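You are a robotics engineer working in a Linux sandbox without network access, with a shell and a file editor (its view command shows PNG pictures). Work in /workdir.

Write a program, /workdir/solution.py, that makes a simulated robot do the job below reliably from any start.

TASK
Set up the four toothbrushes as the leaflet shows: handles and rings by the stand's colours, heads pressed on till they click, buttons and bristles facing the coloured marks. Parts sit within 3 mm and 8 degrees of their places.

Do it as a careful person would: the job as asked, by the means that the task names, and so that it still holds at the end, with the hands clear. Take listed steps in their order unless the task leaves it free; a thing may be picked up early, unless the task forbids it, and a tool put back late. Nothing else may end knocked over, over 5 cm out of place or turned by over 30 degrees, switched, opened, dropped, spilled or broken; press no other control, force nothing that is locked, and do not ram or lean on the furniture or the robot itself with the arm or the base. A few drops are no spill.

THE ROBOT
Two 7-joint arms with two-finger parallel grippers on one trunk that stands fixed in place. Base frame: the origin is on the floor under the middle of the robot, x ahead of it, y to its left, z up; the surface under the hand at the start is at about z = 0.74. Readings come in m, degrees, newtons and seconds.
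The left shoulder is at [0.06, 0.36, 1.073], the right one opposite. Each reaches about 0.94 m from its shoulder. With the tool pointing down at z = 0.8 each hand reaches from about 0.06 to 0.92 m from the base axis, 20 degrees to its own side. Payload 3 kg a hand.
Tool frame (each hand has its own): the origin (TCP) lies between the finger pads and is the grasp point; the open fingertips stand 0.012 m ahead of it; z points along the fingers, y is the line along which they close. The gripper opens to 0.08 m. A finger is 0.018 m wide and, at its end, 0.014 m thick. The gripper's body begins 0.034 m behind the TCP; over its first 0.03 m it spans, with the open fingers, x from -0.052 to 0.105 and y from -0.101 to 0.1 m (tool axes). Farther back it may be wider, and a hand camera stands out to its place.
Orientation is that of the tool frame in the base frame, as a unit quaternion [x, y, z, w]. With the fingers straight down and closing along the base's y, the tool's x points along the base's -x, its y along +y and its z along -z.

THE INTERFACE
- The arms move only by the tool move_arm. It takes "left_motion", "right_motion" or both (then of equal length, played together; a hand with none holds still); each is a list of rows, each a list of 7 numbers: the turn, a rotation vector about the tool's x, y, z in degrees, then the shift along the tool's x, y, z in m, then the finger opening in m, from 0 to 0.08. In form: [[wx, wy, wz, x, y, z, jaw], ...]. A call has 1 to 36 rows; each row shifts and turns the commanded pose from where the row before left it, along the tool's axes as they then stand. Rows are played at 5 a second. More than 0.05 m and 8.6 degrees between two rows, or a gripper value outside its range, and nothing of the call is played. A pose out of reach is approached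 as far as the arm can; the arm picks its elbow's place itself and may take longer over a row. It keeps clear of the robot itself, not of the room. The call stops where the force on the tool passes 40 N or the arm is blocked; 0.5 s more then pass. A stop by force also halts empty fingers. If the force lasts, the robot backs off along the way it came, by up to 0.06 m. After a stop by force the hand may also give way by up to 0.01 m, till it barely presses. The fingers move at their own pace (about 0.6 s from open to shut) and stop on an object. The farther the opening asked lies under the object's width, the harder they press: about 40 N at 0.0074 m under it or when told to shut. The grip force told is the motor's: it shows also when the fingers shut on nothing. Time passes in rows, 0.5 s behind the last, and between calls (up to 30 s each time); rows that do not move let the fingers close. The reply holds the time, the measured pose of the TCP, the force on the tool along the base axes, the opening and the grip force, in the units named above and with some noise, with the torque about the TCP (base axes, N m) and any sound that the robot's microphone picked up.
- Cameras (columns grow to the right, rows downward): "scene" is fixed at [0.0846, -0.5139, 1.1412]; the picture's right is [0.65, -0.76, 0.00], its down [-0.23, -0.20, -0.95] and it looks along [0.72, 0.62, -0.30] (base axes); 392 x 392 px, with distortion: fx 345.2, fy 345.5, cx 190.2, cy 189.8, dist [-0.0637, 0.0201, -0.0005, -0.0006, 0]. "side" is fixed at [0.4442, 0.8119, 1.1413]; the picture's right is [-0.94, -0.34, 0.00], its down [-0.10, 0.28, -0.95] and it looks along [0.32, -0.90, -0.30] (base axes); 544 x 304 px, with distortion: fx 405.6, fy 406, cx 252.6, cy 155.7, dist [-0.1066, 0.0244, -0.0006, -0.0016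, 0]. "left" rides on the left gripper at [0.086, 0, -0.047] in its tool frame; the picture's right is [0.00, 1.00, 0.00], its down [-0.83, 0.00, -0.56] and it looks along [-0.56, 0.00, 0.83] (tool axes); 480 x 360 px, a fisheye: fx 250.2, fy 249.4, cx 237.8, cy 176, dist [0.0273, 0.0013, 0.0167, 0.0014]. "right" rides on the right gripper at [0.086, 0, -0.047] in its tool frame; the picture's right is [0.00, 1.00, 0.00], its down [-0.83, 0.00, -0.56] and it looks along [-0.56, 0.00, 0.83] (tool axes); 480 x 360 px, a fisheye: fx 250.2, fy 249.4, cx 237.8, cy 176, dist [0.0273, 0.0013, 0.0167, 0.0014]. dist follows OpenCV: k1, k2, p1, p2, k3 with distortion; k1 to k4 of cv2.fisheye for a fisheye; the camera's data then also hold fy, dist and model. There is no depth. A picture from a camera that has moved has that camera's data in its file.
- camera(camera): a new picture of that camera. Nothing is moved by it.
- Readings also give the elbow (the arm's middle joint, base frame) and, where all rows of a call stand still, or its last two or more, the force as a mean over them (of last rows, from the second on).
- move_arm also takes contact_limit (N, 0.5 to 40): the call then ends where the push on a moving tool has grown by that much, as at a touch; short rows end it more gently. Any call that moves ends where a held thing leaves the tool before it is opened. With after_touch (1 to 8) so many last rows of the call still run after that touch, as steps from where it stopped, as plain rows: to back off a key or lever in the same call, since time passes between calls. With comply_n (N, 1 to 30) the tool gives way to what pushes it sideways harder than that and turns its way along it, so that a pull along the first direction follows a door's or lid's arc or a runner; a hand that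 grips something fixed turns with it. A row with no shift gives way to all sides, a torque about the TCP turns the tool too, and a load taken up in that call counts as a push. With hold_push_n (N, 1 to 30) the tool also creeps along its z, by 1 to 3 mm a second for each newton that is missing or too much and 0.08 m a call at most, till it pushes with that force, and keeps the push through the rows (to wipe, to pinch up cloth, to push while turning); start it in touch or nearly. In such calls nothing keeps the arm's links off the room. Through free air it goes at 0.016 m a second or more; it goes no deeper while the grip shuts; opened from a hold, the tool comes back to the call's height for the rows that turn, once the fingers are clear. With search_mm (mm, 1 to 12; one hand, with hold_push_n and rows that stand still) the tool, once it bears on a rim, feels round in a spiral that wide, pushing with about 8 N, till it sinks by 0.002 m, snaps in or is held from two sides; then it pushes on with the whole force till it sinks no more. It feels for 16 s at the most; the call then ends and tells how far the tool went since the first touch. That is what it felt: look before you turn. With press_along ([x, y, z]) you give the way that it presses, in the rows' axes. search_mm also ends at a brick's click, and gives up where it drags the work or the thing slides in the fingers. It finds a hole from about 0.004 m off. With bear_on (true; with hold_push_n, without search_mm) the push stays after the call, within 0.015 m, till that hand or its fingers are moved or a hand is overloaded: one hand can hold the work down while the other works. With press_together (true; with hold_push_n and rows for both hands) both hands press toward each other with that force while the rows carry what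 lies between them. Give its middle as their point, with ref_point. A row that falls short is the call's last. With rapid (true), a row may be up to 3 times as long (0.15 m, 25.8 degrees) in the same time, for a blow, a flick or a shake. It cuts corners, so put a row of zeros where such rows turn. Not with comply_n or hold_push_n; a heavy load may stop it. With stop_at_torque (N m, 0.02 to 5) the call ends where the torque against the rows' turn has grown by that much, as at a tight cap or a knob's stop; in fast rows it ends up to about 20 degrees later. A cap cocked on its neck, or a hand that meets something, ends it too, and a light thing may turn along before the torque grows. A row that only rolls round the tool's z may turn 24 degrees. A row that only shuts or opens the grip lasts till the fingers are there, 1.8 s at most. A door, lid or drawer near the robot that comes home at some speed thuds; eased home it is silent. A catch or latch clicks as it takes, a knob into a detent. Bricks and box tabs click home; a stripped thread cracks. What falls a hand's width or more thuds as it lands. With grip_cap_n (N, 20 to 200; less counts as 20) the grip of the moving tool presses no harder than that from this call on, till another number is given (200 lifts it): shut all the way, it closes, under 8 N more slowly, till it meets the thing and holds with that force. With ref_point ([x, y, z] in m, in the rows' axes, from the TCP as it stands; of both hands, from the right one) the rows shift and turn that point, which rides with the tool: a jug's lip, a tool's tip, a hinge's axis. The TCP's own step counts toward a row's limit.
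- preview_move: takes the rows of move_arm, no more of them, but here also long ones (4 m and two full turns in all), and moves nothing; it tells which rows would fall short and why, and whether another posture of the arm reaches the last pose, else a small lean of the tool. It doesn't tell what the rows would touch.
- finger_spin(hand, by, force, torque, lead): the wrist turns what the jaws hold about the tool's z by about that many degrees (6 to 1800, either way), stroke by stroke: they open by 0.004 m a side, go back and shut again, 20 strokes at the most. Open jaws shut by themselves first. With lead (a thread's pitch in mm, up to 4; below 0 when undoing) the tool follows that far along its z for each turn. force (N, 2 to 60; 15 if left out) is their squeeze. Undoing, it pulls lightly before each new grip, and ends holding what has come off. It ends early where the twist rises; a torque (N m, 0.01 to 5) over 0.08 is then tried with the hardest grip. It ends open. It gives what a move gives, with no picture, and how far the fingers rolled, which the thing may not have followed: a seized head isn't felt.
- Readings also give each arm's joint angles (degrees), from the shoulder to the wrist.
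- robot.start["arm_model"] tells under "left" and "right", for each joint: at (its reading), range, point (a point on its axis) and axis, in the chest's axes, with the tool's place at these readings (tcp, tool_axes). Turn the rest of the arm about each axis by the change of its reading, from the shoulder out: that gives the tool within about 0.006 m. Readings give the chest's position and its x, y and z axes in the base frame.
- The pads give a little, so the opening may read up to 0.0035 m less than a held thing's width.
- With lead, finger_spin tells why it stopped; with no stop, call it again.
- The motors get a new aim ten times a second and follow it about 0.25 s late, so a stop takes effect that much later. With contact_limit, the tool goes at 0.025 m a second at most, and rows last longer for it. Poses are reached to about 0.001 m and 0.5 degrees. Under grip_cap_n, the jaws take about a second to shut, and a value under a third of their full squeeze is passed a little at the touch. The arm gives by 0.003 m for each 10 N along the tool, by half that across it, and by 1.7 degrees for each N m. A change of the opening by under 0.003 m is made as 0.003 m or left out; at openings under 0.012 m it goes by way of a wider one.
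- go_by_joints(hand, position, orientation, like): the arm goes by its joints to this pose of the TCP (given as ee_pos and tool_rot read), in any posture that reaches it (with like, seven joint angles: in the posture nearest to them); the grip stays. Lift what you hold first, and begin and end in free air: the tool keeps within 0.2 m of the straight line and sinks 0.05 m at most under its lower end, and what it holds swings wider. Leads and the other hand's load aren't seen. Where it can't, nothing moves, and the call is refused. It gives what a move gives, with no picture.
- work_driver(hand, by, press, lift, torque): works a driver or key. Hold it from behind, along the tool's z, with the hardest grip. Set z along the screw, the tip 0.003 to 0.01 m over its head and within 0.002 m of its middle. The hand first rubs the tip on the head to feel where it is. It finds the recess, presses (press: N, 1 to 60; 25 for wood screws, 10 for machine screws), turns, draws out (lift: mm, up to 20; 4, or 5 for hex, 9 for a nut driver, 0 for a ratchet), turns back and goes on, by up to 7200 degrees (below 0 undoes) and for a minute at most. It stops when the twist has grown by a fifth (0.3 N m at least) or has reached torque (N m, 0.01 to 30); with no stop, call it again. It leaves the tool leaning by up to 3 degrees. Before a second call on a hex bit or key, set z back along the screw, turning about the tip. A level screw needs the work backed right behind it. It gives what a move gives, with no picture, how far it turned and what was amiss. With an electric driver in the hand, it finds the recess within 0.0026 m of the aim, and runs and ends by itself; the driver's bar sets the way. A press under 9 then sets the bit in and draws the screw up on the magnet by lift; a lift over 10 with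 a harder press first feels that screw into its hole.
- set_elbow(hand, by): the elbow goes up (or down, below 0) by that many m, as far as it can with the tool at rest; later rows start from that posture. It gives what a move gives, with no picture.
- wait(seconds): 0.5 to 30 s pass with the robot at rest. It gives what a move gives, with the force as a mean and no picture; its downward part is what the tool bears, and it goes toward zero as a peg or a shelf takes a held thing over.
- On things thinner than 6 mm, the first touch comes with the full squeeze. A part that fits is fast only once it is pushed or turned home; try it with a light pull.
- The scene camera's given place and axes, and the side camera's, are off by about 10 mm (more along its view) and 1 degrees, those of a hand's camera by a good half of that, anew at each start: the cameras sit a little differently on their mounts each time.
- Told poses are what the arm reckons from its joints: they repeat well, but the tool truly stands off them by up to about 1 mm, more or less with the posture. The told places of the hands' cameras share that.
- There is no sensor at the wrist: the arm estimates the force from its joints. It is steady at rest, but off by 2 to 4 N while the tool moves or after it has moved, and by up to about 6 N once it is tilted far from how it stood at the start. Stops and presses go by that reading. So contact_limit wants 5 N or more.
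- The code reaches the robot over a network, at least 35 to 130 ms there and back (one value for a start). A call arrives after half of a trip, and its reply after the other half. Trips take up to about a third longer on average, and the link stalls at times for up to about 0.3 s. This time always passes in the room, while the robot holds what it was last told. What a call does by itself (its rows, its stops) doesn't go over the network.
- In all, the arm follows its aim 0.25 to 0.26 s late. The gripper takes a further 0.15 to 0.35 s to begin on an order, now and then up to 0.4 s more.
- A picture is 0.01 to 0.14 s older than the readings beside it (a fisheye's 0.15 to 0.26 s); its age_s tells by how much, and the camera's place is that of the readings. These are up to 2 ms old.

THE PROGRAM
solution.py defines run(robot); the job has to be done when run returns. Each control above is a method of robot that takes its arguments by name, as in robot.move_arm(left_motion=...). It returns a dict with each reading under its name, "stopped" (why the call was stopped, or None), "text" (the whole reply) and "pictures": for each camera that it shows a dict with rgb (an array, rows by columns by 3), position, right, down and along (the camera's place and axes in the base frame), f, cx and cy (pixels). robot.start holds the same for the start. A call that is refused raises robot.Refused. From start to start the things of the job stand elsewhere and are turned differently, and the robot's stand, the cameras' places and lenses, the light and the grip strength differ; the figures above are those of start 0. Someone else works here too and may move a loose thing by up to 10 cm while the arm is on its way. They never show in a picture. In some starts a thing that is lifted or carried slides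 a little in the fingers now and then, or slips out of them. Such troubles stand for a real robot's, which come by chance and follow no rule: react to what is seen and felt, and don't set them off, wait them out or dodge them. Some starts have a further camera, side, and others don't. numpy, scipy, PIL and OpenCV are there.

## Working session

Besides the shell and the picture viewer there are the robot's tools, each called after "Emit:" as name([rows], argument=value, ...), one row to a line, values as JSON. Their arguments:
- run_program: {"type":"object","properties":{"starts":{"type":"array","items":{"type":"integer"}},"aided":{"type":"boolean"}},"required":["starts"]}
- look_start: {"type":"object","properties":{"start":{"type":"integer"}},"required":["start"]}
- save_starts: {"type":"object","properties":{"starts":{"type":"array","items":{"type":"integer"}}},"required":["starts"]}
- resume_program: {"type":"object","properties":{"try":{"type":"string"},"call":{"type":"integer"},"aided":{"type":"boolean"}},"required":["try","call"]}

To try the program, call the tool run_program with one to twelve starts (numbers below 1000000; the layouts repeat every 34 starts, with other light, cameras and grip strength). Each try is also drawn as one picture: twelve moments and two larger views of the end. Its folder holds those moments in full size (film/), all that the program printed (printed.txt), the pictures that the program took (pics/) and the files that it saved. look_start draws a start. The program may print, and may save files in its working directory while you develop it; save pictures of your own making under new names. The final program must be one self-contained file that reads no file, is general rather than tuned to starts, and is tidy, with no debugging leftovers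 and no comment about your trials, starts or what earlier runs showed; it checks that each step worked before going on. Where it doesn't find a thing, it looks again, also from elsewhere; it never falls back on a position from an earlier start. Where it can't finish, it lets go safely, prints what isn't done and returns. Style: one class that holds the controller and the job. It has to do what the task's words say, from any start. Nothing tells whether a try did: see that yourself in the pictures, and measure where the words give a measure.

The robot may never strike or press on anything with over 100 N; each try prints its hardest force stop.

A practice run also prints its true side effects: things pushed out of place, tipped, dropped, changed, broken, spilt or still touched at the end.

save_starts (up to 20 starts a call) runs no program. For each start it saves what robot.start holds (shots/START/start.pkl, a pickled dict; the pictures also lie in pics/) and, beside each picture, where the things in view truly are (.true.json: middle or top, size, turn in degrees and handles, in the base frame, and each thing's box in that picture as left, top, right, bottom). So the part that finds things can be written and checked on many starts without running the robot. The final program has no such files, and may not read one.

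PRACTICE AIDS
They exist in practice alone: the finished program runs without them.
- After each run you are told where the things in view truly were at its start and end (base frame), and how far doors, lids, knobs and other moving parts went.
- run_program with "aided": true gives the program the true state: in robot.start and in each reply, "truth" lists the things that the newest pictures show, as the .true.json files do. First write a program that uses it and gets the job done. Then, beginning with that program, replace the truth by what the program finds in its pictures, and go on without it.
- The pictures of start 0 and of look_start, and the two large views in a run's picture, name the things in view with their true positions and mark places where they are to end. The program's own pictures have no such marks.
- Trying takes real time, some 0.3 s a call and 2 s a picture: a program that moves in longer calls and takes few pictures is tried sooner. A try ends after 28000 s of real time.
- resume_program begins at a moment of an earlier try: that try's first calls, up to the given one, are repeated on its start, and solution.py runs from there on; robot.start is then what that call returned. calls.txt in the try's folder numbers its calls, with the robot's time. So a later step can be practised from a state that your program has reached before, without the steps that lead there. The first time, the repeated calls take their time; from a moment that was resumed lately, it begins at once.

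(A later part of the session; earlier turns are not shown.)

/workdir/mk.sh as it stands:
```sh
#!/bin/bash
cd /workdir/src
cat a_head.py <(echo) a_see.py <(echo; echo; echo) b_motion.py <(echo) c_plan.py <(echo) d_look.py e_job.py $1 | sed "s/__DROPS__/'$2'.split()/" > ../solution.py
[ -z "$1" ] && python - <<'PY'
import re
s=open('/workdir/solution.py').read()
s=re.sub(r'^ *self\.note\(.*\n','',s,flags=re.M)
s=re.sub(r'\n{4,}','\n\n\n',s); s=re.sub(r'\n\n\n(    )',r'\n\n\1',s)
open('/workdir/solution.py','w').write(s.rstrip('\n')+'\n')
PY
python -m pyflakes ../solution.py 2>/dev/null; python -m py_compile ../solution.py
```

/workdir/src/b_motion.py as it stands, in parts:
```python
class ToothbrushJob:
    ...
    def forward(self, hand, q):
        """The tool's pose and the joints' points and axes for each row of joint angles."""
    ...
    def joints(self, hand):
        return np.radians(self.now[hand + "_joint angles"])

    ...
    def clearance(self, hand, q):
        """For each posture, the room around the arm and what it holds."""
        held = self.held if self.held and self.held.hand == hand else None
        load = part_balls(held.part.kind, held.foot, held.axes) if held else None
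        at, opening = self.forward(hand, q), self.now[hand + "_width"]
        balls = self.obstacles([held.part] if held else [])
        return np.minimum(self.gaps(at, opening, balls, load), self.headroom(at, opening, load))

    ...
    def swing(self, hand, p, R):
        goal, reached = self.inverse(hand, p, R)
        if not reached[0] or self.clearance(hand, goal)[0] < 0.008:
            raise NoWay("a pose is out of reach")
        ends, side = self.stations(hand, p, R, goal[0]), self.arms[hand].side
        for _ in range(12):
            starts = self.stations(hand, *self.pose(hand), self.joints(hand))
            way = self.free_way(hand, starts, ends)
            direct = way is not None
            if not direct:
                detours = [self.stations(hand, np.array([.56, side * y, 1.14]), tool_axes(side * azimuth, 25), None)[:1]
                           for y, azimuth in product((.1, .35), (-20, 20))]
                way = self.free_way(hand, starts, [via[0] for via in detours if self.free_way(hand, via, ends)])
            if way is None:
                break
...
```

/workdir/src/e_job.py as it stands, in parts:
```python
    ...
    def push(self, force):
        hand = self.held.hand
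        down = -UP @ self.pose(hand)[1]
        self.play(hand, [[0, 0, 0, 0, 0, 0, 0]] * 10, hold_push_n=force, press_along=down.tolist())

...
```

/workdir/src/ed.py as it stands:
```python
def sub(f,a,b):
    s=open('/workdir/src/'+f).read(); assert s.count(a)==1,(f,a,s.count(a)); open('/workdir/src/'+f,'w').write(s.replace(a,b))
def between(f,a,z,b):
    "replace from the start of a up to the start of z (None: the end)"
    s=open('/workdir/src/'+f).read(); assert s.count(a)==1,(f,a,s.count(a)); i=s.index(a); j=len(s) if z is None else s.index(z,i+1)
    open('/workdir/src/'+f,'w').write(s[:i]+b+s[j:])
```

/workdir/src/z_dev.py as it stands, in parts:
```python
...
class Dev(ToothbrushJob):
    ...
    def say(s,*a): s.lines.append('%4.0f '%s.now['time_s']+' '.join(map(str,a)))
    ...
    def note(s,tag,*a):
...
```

```bash
cd /workdir && for r in 029_start249 030_start258 029_start245; do echo == $r; grep -E "MOVE .* head|press|eased|snap|letgo|down" runs/$r/dev.txt | sed -n '/MOVE .* head/,$p' | cut -c1-170; done
```

```text
== 029_start249
 479 MOVE blue head left tilt 30 az -50 h 0.0510 turn 40 seat  [0.702 -0.174 0.754]
 520    down [0.0 0.0 0.0] 5.1 z 0.9611 F [-2.5 -1.1 1.7] w 0.0085 q [24 33 -7 99 -5 18 -168]
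 524    press 14 z 0.9599 F [-3.2 -0.7 13.0] w 0.0085
 527    !! heard: snap
 527    press 20 z 0.9552 F [-2.8 -1.9 17.3] w 0.0085
 530    eased z 0.9551 F [-1.8 -1.5 3.4] w 0.0085
 534 MOVE orange head right tilt 20 az 20 h 0.0510 turn -10 seat  [0.65 -0.316 0.754]
 569    down [0.0 0.0 0.0] 12.4 z 0.9663 F [0.0 -2.1 0.9] w 0.0082 q [25 41 0 80 -5 39 -163]
 573    press 14 z 0.9605 F [1.0 -3.6 12.8] w 0.0082
 576    press 20 z 0.9591 F [1.0 -2.9 19.7] w 0.0082
 578    !! heard: snap
 578    press 25 z 0.9551 F [0.0 -2.9 25.3] w 0.0085
 581    eased z 0.9549 F [-0.5 -2.1 3.6] w 0.0085
 586 MOVE pink head right tilt 20 az 25 h 0.0510 turn 19 seat  [0.668 -0.269 0.754]
 619    down [0.0 0.0 0.0] 6.5 z 0.9604 F [0.5 -1.4 0.9] w 0.0085 q [22 48 8 69 0 45 -199]
 623    press 14 z 0.9591 F [0.5 -1.8 13.5] w 0.0085
 626    !! heard: snap
 626    press 20 z 0.9551 F [0.1 -0.9 18.4] w 0.0085
 629    eased z 0.9551 F [0.6 -1.0 4.7] w 0.0085
 634 MOVE green head right tilt 20 az 5 h 0.0510 turn 5 seat  [0.685 -0.221 0.754]
 668    down [0.0 0.0 0.0] 12.5 z 0.9667 F [1.2 -1.7 1.8] w 0.0082 q [33 56 -1 54 -6 52 -156]
 672    press 14 z 0.9603 F [0.2 -1.0 14.0] w 0.0082
 674    !! heard: snap
 674    press 20 z 0.9555 F [0.8 -2.0 19.8] w 0.0082
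 677    eased z 0.9558 F [0.9 -1.8 4.0] w 0.0082
== 030_start258
 477 MOVE orange head right tilt 30 az 30 h 0.0510 turn -30 seat  [0.758 -0.307 0.754]
 522    down [0.0 0.0 0.0] 9.6 z 0.9655 F [0.0 0.7 -2.2] w 0.0084 q [35 40 -13 87 -11 27 -147]
 526    press 14 z 0.9602 F [0.8 -0.1 13.8] w 0.0084
 528    !! heard: snap
 528    press 20 z 0.9553 F [0.1 -0.3 19.8] w 0.0084
 532    eased z 0.9555 F [0.5 1.1 3.8] w 0.0084
 536 MOVE blue head left tilt 30 az -20 h 0.0510 turn 20 seat  [0.76 -0.156 0.754]
 576    down [0.0 0.0 0.0] 12.0 z 0.9663 F [-0.4 -0.7 -0.6] w 0.0084 q [31 34 -15 98 -6 21 -156]
 580    press 14 z 0.9597 F [-1.4 -0.8 14.1] w 0.0084
 582    !! heard: snap
 582    press 20 z 0.9555 F [-1.4 -0.1 19.1] w 0.0084
 585    eased z 0.9555 F [0.8 0.3 3.1] w 0.0084
 589 MOVE pink head right tilt 20 az 44 h 0.0510 turn 1 seat  [0.759 -0.256 0.754]
 627    down [0.0 0.0 0.0] 10.3 z 0.9657 F [0.4 0.0 -1.3] w 0.0084 q [20 48 10 69 -2 45 -199]
 630    press 14 z 0.9602 F [-1.0 1.1 13.3] w 0.0084
 633    press 20 z 0.9589 F [-1.4 1.0 20.4] w 0.0084
 636    !! heard: snap
 636    press 25 z 0.9551 F [-1.3 1.0 24.9] w 0.0084
 639    eased z 0.9546 F [-0.3 1.1 5.5] w 0.0084
 643 MOVE green head right tilt 30 az 14 h 0.0510 turn -13 seat  [0.759 -0.207 0.754]
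 678    down [0.0 0.0 0.0] 9.8 z 0.9652 F [1.4 0.7 -2.9] w 0.0084 q [44 53 -17 63 -7 40 -139]
 682    press 14 z 0.9603 F [-0.5 0.1 14.1] w 0.0084
 685    !! heard: snap
 685    press 20 z 0.9567 F [-0.8 -0.1 16.5] w 0.0084
 688    eased z 0.9559 F [0.3 1.3 3.8] w 0.0084
== 029_start245
 528 MOVE orange head right tilt 20 az 35 h 0.0510 turn -30 seat  [0.665 -0.262 0.754]
 570    down [0.0 0.0 0.0] 10.9 z 0.966 F [0.0 1.7 -2.8] w 0.0078 q [24 37 -4 86 -5 37 -160]
 574    press 14 z 0.9605 F [0.1 1.3 13.9] w 0.0077
 576    !! heard: snap
 576    press 20 z 0.9566 F [-1.5 1.2 14.9] w 0.0077
 578    eased z 0.9564 F [0.0 0.5 4.0] w 0.0077
 583 MOVE blue head left tilt 30 az -39 h 0.0510 turn 19 seat  [0.662 -0.111 0.754]
 621    down [0.0 0.0 0.0] 6.3 z 0.9602 F [0.4 -0.4 0.5] w 0.0085 q [21 36 0 95 -3 19 -175]
 624    press 14 z 0.9585 F [-0.9 -0.1 13.8] w 0.0083
 627    !! heard: snap
 627    press 20 z 0.9539 F [-1.4 0.8 20.2] w 0.0083
 630    eased z 0.9538 F [0.8 0.2 4.2] w 0.0083
 635 MOVE pink head right tilt 20 az 45 h 0.0510 turn -1 seat  [0.664 -0.212 0.754]
 671    down [0.0 0.0 0.0] 7.7 z 0.9629 F [0.3 -0.1 -2.5] w 0.0082 q [9 45 20 76 -10 43 -197]
 675    press 14 z 0.9597 F [0.0 0.0 14.2] w 0.0082
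 678    !! heard: snap
 678    press 20 z 0.9549 F [-0.7 -0.3 19.4] w 0.0082
 680    eased z 0.9551 F [0.7 1.2 4.9] w 0.0082
 684 MOVE green head right tilt 20 az 21 h 0.0510 turn -17 seat  [0.663 -0.161 0.754]
 719    down [0.0 0.0 0.0] 10.9 z 0.965 F [1.3 2.1 -1.2] w 0.0079 q [33 49 -6 67 -4 46 -153]
 722    press 14 z 0.9592 F [0.4 0.0 14.0] w 0.0079
 725    !! heard: snap
 725    press 20 z 0.9548 F [-0.4 0.9 18.8] w 0.0079
 728    eased z 0.9544 F [0.6 -0.7 4.9] w 0.0079
```

```bash
cd /workdir/src && grep -n -A18 "def press" e_job.py
```

```text
146:    def press(self):
147-        """Presses the held head down, harder each time, until it clicks."""
148-        part, hand = self.held.part, self.held.hand
149-        for force in (14, 20, 25, 30):
150-            if not part.clicked:
151-                self.push(force)
152-                self.note("press", part, force)
153-        for _ in range(4):
154-            if not part.clicked and 20 < self.now[hand + "_force"][2] < 36:
155-                self.slide(hand, self.pose(hand)[0] - 0.001 * UP)
156-                self.note("press", part, "more")
157-        for _ in range(4):
158-            push = self.now[hand + "_force"][2]
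159-            if push > 5:
160-                self.slide(hand, self.pose(hand)[0] + 0.0003 * (push - 2) * UP)
161-        self.note("eased", part)
162-
163-    def release(self, height):
164-        held, self.held = self.held, None
```

```bash
cd /workdir/src && python - <<'EOF'
from ed import *
sub('e_job.py','''        """Presses the held head down, harder each time, until it clicks."""
        part, hand = self.held.part, self.held.hand
        for force in (14, 20, 25, 30):
            if not part.clicked:
                self.push(force)
                self.note("press", part, force)
''','''        """Presses the held head down, harder each time, until it clicks; then follows through and eases off."""
        part, hand = self.held.part, self.held.hand
        for force in (14, 20, 25, 30):
            self.push(force)
            self.note("press", part, force)
            if part.clicked:
                self.push(force)
                self.note("press", part, "through")
                break
''')
EOF
cat > z_way.py <<'EOF'

class Spy:
    def __init__(s,r): s.r=r; s.start=r.start; s.Refused=r.Refused; s.J=None
    def __getattr__(s,n): return getattr(s.r,n)
    def go_by_joints(s,**k):
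        J=s.J; h=k['hand']; q0=J.joints(h); like=np.radians(k['like'])
        planned=J.clearance(h,np.linspace(q0,like,40)).min()
        out=s.r.go_by_joints(**k)
        q1=np.radians(out[h+'_joint angles']); path=np.linspace(q0,q1,40); p=J.forward(h,path).p; real=J.clearance(h,path).min()
        sag=min(p[0,2],p[-1,2])-p[:,2].min()
        if sag>.04 or real<.018 or abs(q1-like).max()>.35:
            J.say('   GO',h,'held'*bool(J.held),'sag %.3f clear planned %.3f real %.3f qerr %.0f dq %.0f'%(sag,planned,real,np.degrees(abs(q1-like).max()),np.degrees(abs(q1-q0).max())))
        return out
plain=run
def run(robot):
    S=Spy(robot); init=Dev.__init__
    def hook(s,r): init(s,r); S.J=s
    Dev.__init__=hook; plain(S); print('odd ways',[l[8:] for l in Dev.lines if ' GO ' in l])
EOF
cd .. && ./mk.sh "z_dev.py z_way.py" ""
```

```text
(no output)
```

Emit:
run_program(starts=[1009,1003,272,283,285,287], aided=true)

```text
start 1009: the program ran to its end; ended at 1394 s after 946 calls; force stops 0; side effects: none; picture: runs/037_start1009/film.png
truly, at the start (base frame, m): blue toothbrush handle middle [0.67, 0.149, 0.828], turned -31.0 degrees; blue marker ring middle [0.682, -0.225, 0.768], turned -90.0 degrees; green toothbrush handle middle [0.79, 0.364, 0.828], turned -137.0 degrees; green marker ring middle [0.681, -0.125, 0.768], turned -90.0 degrees; pink toothbrush handle middle [0.721, 0.331, 0.828], turned -116.0 degrees; pink marker ring middle [0.682, -0.275, 0.768], turned -90.0 degrees; orange toothbrush handle middle [0.752, 0.223, 0.828], turned -135.0 degrees; orange marker ring middle [0.682, -0.175, 0.768], turned -90.0 degrees; brush head middle [0.736, -0.124, 0.79], turned -110.0 degrees; brush head middle [0.736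, -0.175, 0.79], turned -75.0 degrees; brush head middle [0.736, -0.225, 0.79], turned -90.0 degrees; brush head middle [0.737, -0.275, 0.79], turned -60.0 degrees; brush head board middle [0.71, -0.2, 0.754], turned -90.0 degrees; toothbrush charging stand middle [0.828, 0.05, 0.755], turned -90.0 degrees
truly, at the end (base frame, m): blue toothbrush handle middle [0.837, 0.137, 0.835], turned -90.0 degrees; blue marker ring middle [0.837, 0.136, 0.9], turned -90.0 degrees; green toothbrush handle middle [0.837, 0.078, 0.835], turned -91.0 degrees; green marker ring middle [0.836, 0.078, 0.9], turned -62.0 degrees; pink toothbrush handle middle [0.837, 0.021, 0.835], turned -88.0 degrees; pink marker ring middle [0.836, 0.021, 0.9], turned -134.0 degrees; orange toothbrush handle middle [0.837, -0.037, 0.835], turned -88.0 degrees; orange marker ring middle [0.836, -0.037, 0.9], turned -71.0 degrees; brush head middle [0.835, 0.137, 0.94], turned -89.0 degrees; brush head middle [0.835, 0.078, 0.94], turned -91.0 degrees; brush head middle [0.835, 0.021, 0.94], turned -88.0 degrees; brush head middle [0.835, -0.037, 0.94], turned -90.0 degrees
Looking again: the orange handle has slipped out of the fingers.
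All four toothbrushes are set up.
moves 18 ['TROUBLE the orange handle has slipped out of the fingers']
odd ways []

start 1003: the program ran to its end; ended at 767 s after 608 calls; force stops 0; side effects: none; picture: runs/037_start1003/film.png
truly, at the start (base frame, m): blue toothbrush handle middle [0.601, 0.064, 0.828], turned -68.0 degrees; blue marker ring middle [0.759, -0.353, 0.768], turned -72.0 degrees; green toothbrush handle middle [0.891, 0.258, 0.828], turned -105.0 degrees; green marker ring middle [0.727, -0.258, 0.768], turned -72.0 degrees; pink toothbrush handle middle [0.61, 0.27, 0.828], turned -49.0 degrees; pink marker ring middle [0.775, -0.4, 0.768], turned -72.0 degrees; orange toothbrush handle middle [0.713, 0.219, 0.828], turned -110.0 degrees; orange marker ring middle [0.743, -0.305, 0.768], turned -72.0 degrees; brush head middle [0.779, -0.24, 0.79], turned -92.0 degrees; brush head middle [0.795, -0.289, 0.79], turned -57.0 degrees; brush head middle [0.81, -0.336, 0.79], turned -72.0 degrees; brush head middle [0.827, -0.384, 0.79], turned -42.0 degrees; brush head board middle [0.778, -0.32, 0.754], turned -72.0 degrees
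truly, at the end (base frame, m): blue toothbrush handle middle [0.786, 0.037, 0.835], turned -91.0 degrees; blue marker ring middle [0.787, 0.036, 0.9], turned -76.0 degrees; green toothbrush handle middle [0.787, -0.021, 0.835], turned -90.0 degrees; green marker ring middle [0.786, -0.022, 0.9], turned -89.0 degrees; pink toothbrush handle middle [0.786, -0.079, 0.835], turned -91.0 degrees; pink marker ring middle [0.785, -0.079, 0.9], turned -60.0 degrees; orange toothbrush handle middle [0.786, -0.137, 0.835], turned -89.0 degrees; orange marker ring middle [0.786, -0.136, 0.9], turned -65.0 degrees; brush head middle [0.785, 0.037, 0.94], turned -90.0 degrees; brush head middle [0.785, -0.021, 0.94], turned -90.0 degrees; brush head middle [0.784, -0.079, 0.94], turned -90.0 degrees; brush head middle [0.785, -0.137, 0.94], turned -89.0 degrees
All four toothbrushes are set up.
moves 12 []
odd ways []

start 272: the program ran to its end; ended at 1551 s after 1101 calls; force stops 0; side effects: none; picture: runs/037_start272/film.png
truly, at the start (base frame, m): blue toothbrush handle middle [0.681, 0.164, 0.828], turned -33.0 degrees; blue marker ring middle [0.695, -0.275, 0.768], turned -100.0 degrees; green toothbrush handle middle [0.697, 0.306, 0.828], turned -131.0 degrees; green marker ring middle [0.713, -0.177, 0.768], turned -100.0 degrees; pink toothbrush handle middle [0.753, 0.385, 0.828], turned -74.0 degrees; pink marker ring middle [0.686, -0.324, 0.768], turned -100.0 degrees; orange toothbrush handle middle [0.754, 0.312, 0.828], turned -130.0 degrees; orange marker ring middle [0.704, -0.226, 0.768], turned -100.0 degrees; brush head middle [0.767, -0.186, 0.79], turned -120.0 degrees; brush head middle [0.758, -0.236, 0.79],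 turned -85.0 degrees; brush head middle [0.749, -0.285, 0.79], turned -100.0 degrees; brush head middle [0.74, -0.335, 0.79], turned -70.0 degrees; brush head board middle [0.727, -0.255, 0.754], turned -100.0 degrees; toothbrush charging stand middle [0.778, 0.05, 0.755], turned -90.0 degrees
truly, at the end (base frame, m): blue toothbrush handle middle [0.785, 0.137, 0.835], turned -93.0 degrees; blue marker ring middle [0.785, 0.137, 0.9], turned -85.0 degrees; green toothbrush handle middle [0.787, 0.079, 0.835], turned -92.0 degrees; green marker ring middle [0.787, 0.079, 0.9], turned -75.0 degrees; pink toothbrush handle middle [0.786, 0.021, 0.835], turned -91.0 degrees; pink marker ring middle [0.786, 0.021, 0.9], turned -95.0 degrees; orange toothbrush handle middle [0.786, -0.037, 0.835], turned -89.0 degrees; orange marker ring middle [0.786, -0.037, 0.9], turned -67.0 degrees; brush head middle [0.784, 0.137, 0.94], turned -90.0 degrees; brush head middle [0.785, 0.021, 0.94], turned -91.0 degrees; brush head middle [0.785, 0.079, 0.94], turned -90.0 degrees; brush head middle [0.784, -0.037, 0.94], turned -92.0 degrees
Looking again: the blue handle has slipped out of the fingers.
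Looking again: the head for the pink handle has slipped out of the fingers.
All four toothbrushes are set up.
moves 19 ['TROUBLE the blue handle has slipped out of the fingers', 'TROUBLE the head for the pink handle has slipped out of the finge']
odd ways []

start 283: the program ran to its end; ended at 774 s after 602 calls; force stops 0; side effects: none; picture: runs/037_start283/film.png
truly, at the start (base frame, m): blue toothbrush handle middle [0.724, 0.283, 0.828], turned -81.0 degrees; blue marker ring middle [0.615, -0.25, 0.768], turned -110.0 degrees; green toothbrush handle middle [0.797, 0.388, 0.828], turned -102.0 degrees; green marker ring middle [0.649, -0.156, 0.768], turned -110.0 degrees; pink toothbrush handle middle [0.606, 0.392, 0.828], turned -82.0 degrees; pink marker ring middle [0.598, -0.297, 0.768], turned -110.0 degrees; orange toothbrush handle middle [0.755, 0.22, 0.828], turned -121.0 degrees; orange marker ring middle [0.632, -0.203, 0.768], turned -110.0 degrees; brush head middle [0.701, -0.174, 0.79], turned -130.0 degrees; brush head middle [0.683, -0.222, 0.79], turned -95.0 degrees; brush head middle [0.666, -0.268, 0.79], turned -110.0 degrees; brush head middle [0.649, -0.316, 0.79], turned -80.0 degrees; brush head board middle [0.65, -0.236, 0.754], turned -110.0 degrees
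truly, at the end (base frame, m): blue toothbrush handle middle [0.787, 0.136, 0.835], turned -90.0 degrees; blue marker ring middle [0.787, 0.136, 0.9], turned -91.0 degrees; green toothbrush handle middle [0.786, 0.079, 0.835], turned -92.0 degrees; green marker ring middle [0.786, 0.079, 0.9], turned -84.0 degrees; pink toothbrush handle middle [0.786, 0.021, 0.835], turned -91.0 degrees; pink marker ring middle [0.786, 0.021, 0.9], turned -94.0 degrees; orange toothbrush handle middle [0.787, -0.037, 0.835], turned -90.0 degrees; orange marker ring middle [0.786, -0.037, 0.9], turned -71.0 degrees; brush head middle [0.785, 0.136, 0.94], turned -90.0 degrees; brush head middle [0.784, 0.079, 0.94], turned -90.0 degrees; brush head middle [0.784, 0.021, 0.94], turned -90.0 degrees; brush head middle [0.785, -0.037, 0.94], turned -92.0 degrees
All four toothbrushes are set up.
moves 12 []
odd ways []

start 285: the program ran to its end; ended at 840 s after 655 calls; force stops 0; side effects: none; picture: runs/037_start285/film.png
truly, at the start (base frame, m): blue toothbrush handle middle [0.776, 0.282, 0.828], turned -57.0 degrees; blue marker ring middle [0.622, -0.238, 0.768], turned -94.0 degrees; green toothbrush handle middle [0.898, 0.463, 0.828], turned -163.0 degrees; green marker ring middle [0.628, -0.138, 0.768], turned -94.0 degrees; pink toothbrush handle middle [0.702, 0.468, 0.828], turned -88.0 degrees; pink marker ring middle [0.618, -0.288, 0.768], turned -94.0 degrees; orange toothbrush handle middle [0.834, 0.279, 0.828], turned -133.0 degrees; orange marker ring middle [0.625, -0.188, 0.768], turned -94.0 degrees; brush head middle [0.683, -0.141, 0.79], turned -114.0 degrees; brush head middle [0.679, -0.192, 0.79], turned -79.0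 degrees; brush head middle [0.676, -0.241, 0.79], turned -94.0 degrees; brush head middle [0.673, -0.292, 0.79], turned -64.0 degrees; brush head board middle [0.651, -0.215, 0.754], turned -94.0 degrees; toothbrush charging stand middle [0.778, 0.1, 0.755], turned -90.0 degrees
truly, at the end (base frame, m): blue toothbrush handle middle [0.786, 0.186, 0.835], turned -91.0 degrees; blue marker ring middle [0.787, 0.186, 0.9], turned -88.0 degrees; green toothbrush handle middle [0.786, 0.129, 0.835], turned -88.0 degrees; green marker ring middle [0.786, 0.129, 0.9], turned -65.0 degrees; pink toothbrush handle middle [0.786, 0.071, 0.835], turned -91.0 degrees; pink marker ring middle [0.786, 0.071, 0.9], turned -92.0 degrees; orange toothbrush handle middle [0.786, 0.014, 0.835], turned -90.0 degrees; orange marker ring middle [0.786, 0.014, 0.9], turned -75.0 degrees; brush head middle [0.785, 0.186, 0.94], turned -90.0 degrees; brush head middle [0.785, 0.129, 0.94], turned -90.0 degrees; brush head middle [0.785, 0.071, 0.94], turned -90.0 degrees; brush head middle [0.785, 0.014, 0.94], turned -90.0 degrees
All four toothbrushes are set up.
moves 13 []
odd ways []

start 287: the program ran to its end; ended at 931 s after 690 calls; force stops 0; side effects: none; picture: runs/037_start287/film.png
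truly, at the start (base frame, m): blue toothbrush handle middle [0.673, 0.185, 0.828], turned -34.0 degrees; blue marker ring middle [0.747, -0.309, 0.768], turned -70.0 degrees; green toothbrush handle middle [0.801, 0.397, 0.828], turned -150.0 degrees; green marker ring middle [0.713, -0.215, 0.768], turned -70.0 degrees; pink toothbrush handle middle [0.736, 0.425, 0.828], turned -118.0 degrees; pink marker ring middle [0.765, -0.356, 0.768], turned -70.0 degrees; orange toothbrush handle middle [0.915, 0.26, 0.828], turned -110.0 degrees; orange marker ring middle [0.73, -0.262, 0.768], turned -70.0 degrees; brush head middle [0.764, -0.196, 0.79], turned -90.0 degrees; brush head middle [0.781, -0.244, 0.79], turned -55.0 degrees; brush head middle [0.798, -0.291, 0.79], turned -70.0 degrees; brush head middle [0.816, -0.338, 0.79], turned -40.0 degrees; brush head board middle [0.765, -0.276, 0.754], turned -70.0 degrees; toothbrush charging stand middle [0.778, 0.05, 0.755], turned -90.0 degrees
truly, at the end (base frame, m): blue toothbrush handle middle [0.786, 0.137, 0.835], turned -90.0 degrees; blue marker ring middle [0.787, 0.137, 0.9], turned -79.0 degrees; green toothbrush handle middle [0.786, 0.08, 0.835], turned -91.0 degrees; green marker ring middle [0.786, 0.079, 0.9], turned -43.0 degrees; pink toothbrush handle middle [0.787, 0.021, 0.835], turned -90.0 degrees; pink marker ring middle [0.787, 0.021, 0.9], turned -64.0 degrees; orange toothbrush handle middle [0.787, -0.037, 0.835], turned -90.0 degrees; orange marker ring middle [0.787, -0.037, 0.9], turned -70.0 degrees; brush head middle [0.785, 0.137, 0.94], turned -89.0 degrees; brush head middle [0.784, 0.08, 0.94], turned -90.0 degrees; brush head middle [0.785, 0.021, 0.94], turned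 -89.0 degrees; brush head middle [0.785, -0.037, 0.94], turned -90.0 degrees
All four toothbrushes are set up.
moves 14 []
odd ways []
```

```bash
cd /workdir && for r in 037_start1009 037_start272; do echo == $r; grep -n -B9 "TROUBLE" runs/$r/dev.txt | cut -c1-190; grep -E "MOVE|TROUBLE" runs/$r/dev.txt | cut -c1-130; done
```

```text
== 037_start1009
70- 327   44 examine sup 0.88 d [-0.2 0.7 0.0] rot  err [-0.1 0.1 -0.5] yaw+1 
71- 327 MOVE orange handle left tilt 40 az -30 h 0.1330 turn 44 seat  [0.752 0.223 0.74]
72- 332   45 examine sup 0.82 d [0.8 0.3 0.0] rot  err [0.6 -0.1 -0.5] yaw+1 
73- 335   46 examine sup 0.84 d [-0.2 0.0 0.0] rot  err [0.4 -0.0 -0.5] yaw+1 
74- 343   47 examine sup 0.84 d [-0.4 0.0 0.0] rot  err [-0.0 0.0 -0.5] yaw+1 
75- 346    shut z 0.8727 F [0.2 -0.6 -1.0] w 0.025 q [-18 41 26 114 -24 -8 -188]
76- 349   48 hold sup 0.86 d [0.5 -0.6 0.2] rot  err [0.6 0.0 -0.4] yaw+1 
77- 353    !! heard: thud
78- 353    !! stopped in row 6 (left hand): the held thing left the tool; the commanded pose is now the measured one
79: 354 TROUBLE the orange handle has slipped out of the fingers
  97 MOVE pink handle left tilt 40 az -34 h 0.1330 turn 28 seat  [0.72 0.33 0.74]
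 181 MOVE green handle left tilt 40 az -20 h 0.1330 turn 45 spare inplace [0.79 0.364 0.74]
 216 MOVE green handle left tilt 40 az -15 h 0.1330 turn 0 seat  [0.791 0.363 0.74]
 271 MOVE blue handle left tilt 40 az 25 h 0.1330 turn -61 seat  [0.67 0.149 0.74]
 327 MOVE orange handle left tilt 40 az -30 h 0.1330 turn 44 seat  [0.752 0.223 0.74]
 354 TROUBLE the orange handle has slipped out of the fingers
 435 MOVE orange handle left tilt -30 az 167 h 0.0350 RESCUE open 0.040 cost 1.4 up 0.01 [0.853 0.6 0.753]
 575 MOVE orange handle left tilt -15 az 44 h 0.0750 RESCUE open 0.040 cost 1.0 up 0.00 [0.614 0.098 0.754]
 720 MOVE orange handle left tilt 40 az 45 h 0.1330 turn -100 spare  [0.677 0.05 0.74]
 779 MOVE orange handle right tilt 40 az 61 h 0.1330 turn -47 seat  [0.677 -0.011 0.74]
 855 MOVE orange handle right tilt 40 az 40 h 0.1330 turn -4 seat inplace [0.835 -0.039 0.748]
 909 MOVE pink ring right tilt 30 az 35 h 0.0110 turn -20 seat  [0.681 -0.275 0.764]
 965 MOVE green ring left tilt 30 az -40 h 0.0110 turn 25 seat  [0.681 -0.125 0.764]
1011 MOVE orange ring right tilt 30 az 0 h 0.0110 turn 20 seat  [0.681 -0.175 0.764]
1056 MOVE blue ring left tilt 30 az -15 h 0.0110 turn 0 seat  [0.681 -0.225 0.764]
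1118 MOVE orange head right tilt 30 az 31 h 0.0510 turn -27 seat  [0.737 -0.275 0.754]
1184 MOVE blue head left tilt 30 az -34 h 0.0510 turn 19 seat  [0.736 -0.125 0.754]
1245 MOVE green head left tilt 20 az -36 h 0.0510 turn -13 seat  [0.737 -0.175 0.754]
1302 MOVE pink head right tilt 30 az -1 h 0.0510 turn 2 seat  [0.737 -0.225 0.754]
== 037_start272
38- 161   22 hold sup 0.78 d [-0.8 -0.5 -0.0] rot [-0.2 0.3 -0.0] err [0.0 0.1 -1.1] yaw+3 
39- 165   23 examine sup 0.59 d [0.9 0.4 0.0] rot  err [0.5 0.1 -0.5] yaw+3 
40- 165 MOVE blue handle left tilt 40 az 16 h 0.1330 turn -56 seat  [0.681 0.165 0.74]
41- 171   24 examine sup 0.76 d [0.3 -0.5 0.0] rot  err [-0.1 0.3 -0.5] yaw-1 
42- 173   25 examine sup 0.70 d [0.2 0.1 0.0] rot  err [0.1 0.5 -0.5] yaw-1 
43- 181   26 examine sup 0.68 d [-0.1 -0.1 0.0] rot  err [-0.0 0.4 -0.5] yaw-1 
44- 183    shut z 0.8728 F [-3.8 -1.9 2.8] w 0.0248 q [67 42 -49 125 -4 -4 -126]
45- 186   27 hold sup 0.76 d [-0.2 -0.5 -0.4] rot  err [-0.2 0.7 -0.7] yaw-1 
46- 191    !! stopped in row 4 (left hand): the held thing left the tool; the commanded pose is now the measured one
47: 193 TROUBLE the blue handle has slipped out of the fingers
--
292-1132    press through z 0.9556 F [-1.2 1.3 19.4] w 0.008
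293-1134    eased z 0.9556 F [-1.6 1.7 4.9] w 0.008
294-1138   166 examine sup 0.67 d [0.0 -0.3 0.0] rot [0.0 0.0 -2.3] err [-0.1 -0.4 0.3] yaw-2 
295-1138 MOVE pink head right tilt 20 az 35 h 0.0510 turn 10 seat  [0.751 -0.285 0.754]
296-1147   167 examine sup 0.87 d [0.3 0.6 0.0] rot [0.0 0.0 -0.8] err [0.1 -0.2 0.3] yaw-1 
297-1149   168 examine sup 0.75 d [-0.3 -0.3 0.0] rot [0.0 0.0 1.5] err [-0.2 -0.5 0.3] yaw+0 
298-1156   169 examine sup 0.71 d [-0.3 -0.0 0.0] rot [0.0 0.0 -0.5] err [-0.5 -0.5 0.3] yaw-0 
299-1158    shut z 0.806 F [1.9 -1.5 -2.7] w 0.008 q [-27 49 32 104 -32 19 -193]
300-1160    !! stopped in row 5 (right hand): the held thing left the tool; the commanded pose is now the measured one
301:1161 TROUBLE the head for the pink handle has slipped out of the fingers
  90 MOVE green handle left tilt 40 az -29 h 0.1330 turn 38 seat  [0.697 0.306 0.74]
 165 MOVE blue handle left tilt 40 az 16 h 0.1330 turn -56 seat  [0.681 0.165 0.74]
 193 TROUBLE the blue handle has slipped out of the fingers
 268 MOVE blue handle left tilt 0 az 171 h 0.0350 RESCUE open 0.040 cost 1.3 up 0.01 [0.685 0.126 0.784]
 394 MOVE blue handle left tilt -15 az 30 h 0.0750 RESCUE open 0.040 cost 1.2 up 0.01 [0.545 0.001 0.752]
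 530 MOVE blue handle left tilt 40 az 40 h 0.1330 turn -100 spare  [0.628 -0.008 0.74]
 591 MOVE blue handle left tilt 40 az 44 h 0.1330 turn -83 seat  [0.677 -0.01 0.74]
 650 MOVE pink handle left tilt 40 az -15 h 0.1330 turn -0 spare  [0.753 0.385 0.74]
 702 MOVE pink handle right tilt 40 az 51 h 0.1330 turn -17 seat  [0.678 -0.009 0.74]
 747 MOVE orange handle left tilt 40 az -24 h 0.1330 turn 39 seat  [0.753 0.312 0.74]
 811 MOVE pink ring right tilt 20 az 10 h 0.0100 turn 5 seat  [0.686 -0.324 0.764]
 861 MOVE orange ring right tilt 30 az -10 h 0.0110 turn 30 seat  [0.704 -0.226 0.764]
 896 MOVE green ring left tilt 30 az -40 h 0.0110 turn 25 seat  [0.714 -0.177 0.764]
 943 MOVE blue ring right tilt 30 az -10 h 0.0110 turn 20 seat  [0.695 -0.275 0.764]
1003 MOVE orange head right tilt 30 az 25 h 0.0510 turn -20 seat  [0.741 -0.334 0.754]
1064 MOVE blue head left tilt 40 az -35 h 0.0510 turn 31 seat  [0.769 -0.186 0.754]
1138 MOVE pink head right tilt 20 az 35 h 0.0510 turn 10 seat  [0.751 -0.285 0.754]
1161 TROUBLE the head for the pink handle has slipped out of the fingers
1258 MOVE pink head right tilt -15 az -150 h 0.0490 RESCUE open 0.032 cost 3.0 up -0.02 [0.747 -0.295 0.761]
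1420 MOVE green head right tilt 30 az -0 h 0.0510 turn 50 seat  [0.673 -0.006 0.74]
1476 MOVE pink head right tilt 30 az 10 h 0.0510 turn -4 seat  [0.76 -0.235 0.754]
```

```bash
cd /workdir/src && python - <<'EOF'
from ed import *
sub('b_motion.py','''        for _ in range(12):
            starts = self.stations''','''        for _ in range(16):
            starts = self.stations''')
EOF
cd .. && ./mk.sh "z_dev.py z_way.py" "ring head handle"
```

```text
(no output)
```

Emit:
run_program(starts=[267,270,276,279], aided=true)

```text
start 267: the program ran to its end; ended at 1193 s after 852 calls; force stops 0; side effects: none; picture: runs/038_start267/film.png
truly, at the start (base frame, m): blue toothbrush handle middle [0.662, 0.214, 0.828], turned -87.0 degrees; blue marker ring middle [0.763, -0.34, 0.768], turned -114.0 degrees; green toothbrush handle middle [0.92, 0.265, 0.828], turned -127.0 degrees; green marker ring middle [0.804, -0.249, 0.768], turned -114.0 degrees; pink toothbrush handle middle [0.719, 0.188, 0.828], turned -113.0 degrees; pink marker ring middle [0.743, -0.386, 0.768], turned -114.0 degrees; orange toothbrush handle middle [0.816, 0.138, 0.828], turned -127.0 degrees; orange marker ring middle [0.784, -0.295, 0.768], turned -114.0 degrees; brush head middle [0.854, -0.271, 0.79], turned -134.0 degrees; brush head middle [0.833, -0.317, 0.79], turned -99.0 degrees; brush head middle [0.813, -0.363, 0.79], turned -114.0 degrees; brush head middle [0.792, -0.409, 0.79], turned -84.0 degrees; brush head board middle [0.799, -0.329, 0.754], turned -114.0 degrees; toothbrush charging stand middle [0.778, -0.05, 0.755], turned -90.0 degrees
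truly, at the end (base frame, m): blue toothbrush handle middle [0.787, 0.037, 0.835], turned -90.0 degrees; blue marker ring middle [0.787, 0.037, 0.9], turned -109.0 degrees; green toothbrush handle middle [0.786, -0.021, 0.835], turned -92.0 degrees; green marker ring middle [0.785, -0.021, 0.9], turned -37.0 degrees; pink toothbrush handle middle [0.786, -0.079, 0.835], turned -88.0 degrees; pink marker ring middle [0.786, -0.079, 0.9], turned 59.0 degrees; orange toothbrush handle middle [0.786, -0.136, 0.835], turned -91.0 degrees; orange marker ring middle [0.786, -0.136, 0.9], turned -84.0 degrees; brush head middle [0.785, 0.037, 0.94], turned -90.0 degrees; brush head middle [0.784, -0.021, 0.94], turned -91.0 degrees; brush head middle [0.785, -0.137, 0.94], turned -89.0 degrees; brush head middle [0.784, -0.079, 0.94], turned -87.0 degrees
Looking again: the pink handle has slipped out of the fingers.
Looking again: the pink ring has slipped out of the fingers.
Looking again: the fingers have missed the pink ring.
Looking again: the head for the orange handle has slipped out of the fingers.
All four toothbrushes are set up.
moves 16 ['TROUBLE the pink handle has slipped out of the fingers', 'TROUBLE the pink ring has slipped out of the fingers', 'TROUBLE the fingers have missed the pink ring', 'TROUBLE the head for the orange handle has slipped out of the fin']
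odd ways []

start 270: the program ran to its end; ended at 1486 s after 1064 calls; force stops 0; side effects: none; picture: runs/038_start270/film.png
truly, at the start (base frame, m): blue toothbrush handle middle [0.627, 0.24, 0.828], turned -73.0 degrees; blue marker ring middle [0.614, -0.352, 0.768], turned -82.0 degrees; green toothbrush handle middle [0.864, 0.355, 0.828], turned -144.0 degrees; green marker ring middle [0.599, -0.253, 0.768], turned -82.0 degrees; pink toothbrush handle middle [0.588, 0.302, 0.828], turned -51.0 degrees; pink marker ring middle [0.621, -0.402, 0.768], turned -82.0 degrees; orange toothbrush handle middle [0.768, 0.269, 0.828], turned -92.0 degrees; orange marker ring middle [0.607, -0.303, 0.768], turned -82.0 degrees; brush head middle [0.653, -0.245, 0.79], turned -102.0 degrees; brush head middle [0.66, -0.295, 0.79], turned -67.0 degrees; brush head middle [0.668, -0.344, 0.79], turned -82.0 degrees; brush head middle [0.675, -0.395, 0.79], turned -52.0 degrees; brush head board middle [0.638, -0.323, 0.754], turned -82.0 degrees; toothbrush charging stand middle [0.778, 0.0, 0.755], turned -90.0 degrees
truly, at the end (base frame, m): blue toothbrush handle middle [0.786, 0.086, 0.835], turned -90.0 degrees; blue marker ring middle [0.786, 0.086, 0.9], turned -70.0 degrees; green toothbrush handle middle [0.786, 0.029, 0.835], turned -90.0 degrees; green marker ring middle [0.786, 0.03, 0.9], turned -62.0 degrees; pink toothbrush handle middle [0.787, -0.029, 0.835], turned -91.0 degrees; pink marker ring middle [0.786, -0.029, 0.9], turned -83.0 degrees; orange toothbrush handle middle [0.786, -0.087, 0.835], turned -91.0 degrees; orange marker ring middle [0.786, -0.087, 0.9], turned -82.0 degrees; brush head middle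 [0.785, 0.086, 0.94], turned -90.0 degrees; brush head middle [0.785, 0.029, 0.94], turned -90.0 degrees; brush head middle [0.784, -0.087, 0.94], turned -91.0 degrees; brush head middle [0.785, -0.029, 0.94], turned -91.0 degrees; brush head board middle [0.638, -0.323, 0.754], turned -82.0 degrees
Looking again: the blue handle has slipped out of the fingers.
Looking again: the pink handle has slipped out of the fingers.
Looking again: the blue ring has slipped out of the fingers.
Looking again: the head for the orange handle has slipped out of the fingers.
All four toothbrushes are set up.
moves 19 ['TROUBLE the blue handle has slipped out of the fingers', 'TROUBLE the pink handle has slipped out of the fingers', 'TROUBLE the blue ring has slipped out of the fingers', 'TROUBLE the head for the orange handle has slipped out of the fin']
odd ways []

start 276: the program ran to its end; ended at 1139 s after 847 calls; force stops 0; side effects: none; picture: runs/038_start276/film.png
truly, at the start (base frame, m): blue toothbrush handle middle [0.716, 0.182, 0.828], turned -82.0 degrees; blue marker ring middle [0.644, -0.231, 0.768], turned -86.0 degrees; green toothbrush handle middle [0.936, 0.3, 0.828], turned -98.0 degrees; green marker ring middle [0.638, -0.131, 0.768], turned -86.0 degrees; pink toothbrush handle middle [0.746, 0.372, 0.828], turned -94.0 degrees; pink marker ring middle [0.647, -0.281, 0.768], turned -86.0 degrees; orange toothbrush handle middle [0.777, 0.194, 0.828], turned -73.0 degrees; orange marker ring middle [0.641, -0.181, 0.768], turned -86.0 degrees; brush head middle [0.692, -0.127, 0.79], turned -106.0 degrees; brush head middle [0.695, -0.178, 0.79], turned -71.0 degrees; brush head middle [0.698, -0.227, 0.79], turned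 -86.0 degrees; brush head middle [0.702, -0.278, 0.79], turned -56.0 degrees; brush head board middle [0.671, -0.204, 0.754], turned -86.0 degrees; toothbrush charging stand middle [0.828, 0.0, 0.755], turned -90.0 degrees
truly, at the end (base frame, m): blue toothbrush handle middle [0.837, 0.087, 0.835], turned -93.0 degrees; blue marker ring middle [0.837, 0.087, 0.9], turned -91.0 degrees; green toothbrush handle middle [0.837, 0.028, 0.835], turned -91.0 degrees; green marker ring middle [0.837, 0.028, 0.9], turned -60.0 degrees; pink toothbrush handle middle [0.836, -0.029, 0.835], turned -88.0 degrees; pink marker ring middle [0.836, -0.03, 0.9], turned -88.0 degrees; orange toothbrush handle middle [0.837, -0.088, 0.835], turned -90.0 degrees; orange marker ring middle [0.837, -0.088, 0.9], turned -87.0 degrees; brush head middle [0.835, 0.087, 0.94], turned -90.0 degrees; brush head middle [0.835, 0.028, 0.94], turned -91.0 degrees; brush head middle [0.835, -0.088, 0.94], turned -91.0 degrees; brush head middle [0.834, -0.029, 0.94], turned -90.0 degrees
Looking again: the orange handle has slipped out of the fingers.
Looking again: the green ring has slipped out of the fingers.
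Looking again: the head for the orange handle has slipped out of the fingers.
All four toothbrushes are set up.
moves 16 ['TROUBLE the orange handle has slipped out of the fingers', 'TROUBLE the green ring has slipped out of the fingers', 'TROUBLE the head for the orange handle has slipped out of the fin']
odd ways []

start 279: the program ran to its end; ended at 2082 s after 1324 calls; force stops 0; side effects: none; picture: runs/038_start279/film.png
truly, at the start (base frame, m): blue toothbrush handle middle [0.743, 0.177, 0.828], turned -30.0 degrees; blue marker ring middle [0.608, -0.212, 0.768], turned -89.0 degrees; green toothbrush handle middle [0.863, 0.374, 0.828], turned -134.0 degrees; green marker ring middle [0.606, -0.112, 0.768], turned -89.0 degrees; pink toothbrush handle middle [0.601, 0.217, 0.828], turned -83.0 degrees; pink marker ring middle [0.609, -0.262, 0.768], turned -89.0 degrees; orange toothbrush handle middle [0.886, 0.201, 0.828], turned -131.0 degrees; orange marker ring middle [0.607, -0.162, 0.768], turned -89.0 degrees; brush head middle [0.66, -0.111, 0.79], turned -109.0 degrees; brush head middle [0.661, -0.162, 0.79], turned -74.0 degrees; brush head middle [0.662, -0.211, 0.79], turned -89.0 degrees; brush head middle [0.663, -0.262, 0.79], turned -59.0 degrees; brush head board middle [0.635, -0.187, 0.754], turned -89.0 degrees
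truly, at the end (base frame, m): blue toothbrush handle middle [0.786, 0.086, 0.835], turned -90.0 degrees; blue marker ring middle [0.786, 0.086, 0.9], turned -96.0 degrees; green toothbrush handle middle [0.787, 0.029, 0.835], turned -92.0 degrees; green marker ring middle [0.787, 0.029, 0.9], turned -64.0 degrees; pink toothbrush handle middle [0.787, -0.029, 0.835], turned -93.0 degrees; pink marker ring middle [0.786, -0.029, 0.9], turned -94.0 degrees; orange toothbrush handle middle [0.787, -0.087, 0.835], turned -92.0 degrees; orange marker ring middle [0.787, -0.088, 0.9], turned -85.0 degrees; brush head middle [0.784, 0.086, 0.94], turned -91.0 degrees; brush head middle [0.785, -0.029, 0.94], turned -90.0 degrees; brush head middle [0.785, 0.029, 0.94], turned -90.0 degrees; brush head middle [0.785, -0.087, 0.94], turned -91.0 degrees
Looking again: the orange handle has slipped out of the fingers.
Looking again: the green ring has slipped out of the fingers.
Looking again: the head for the pink handle has slipped out of the fingers.
Looking again: something is in the way to the head for the pink handle.
Looking again: something is in the way to the head for the pink handle.
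Looking again: something is in the way to the head for the pink handle.
Looking again: something is in the way to the head for the pink handle.
Looking again: something is in the way to the head for the pink handle.
All four toothbrushes are set up.
moves 22 ['TROUBLE the orange handle has slipped out of the fingers', 'TROUBLE the green ring has slipped out of the fingers', 'TROUBLE the head for the pink handle has slipped out of the finge', 'TROUBLE something is in the way to the head for the pink handle', 'TROUBLE something is in the way to the head for the pink handle', 'TROUBLE something is in the way to the head for the pink handle', 'TROUBLE something is in the way to the head for the pink handle', 'TROUBLE something is in the way to the head for the pink handle']
odd ways []
```

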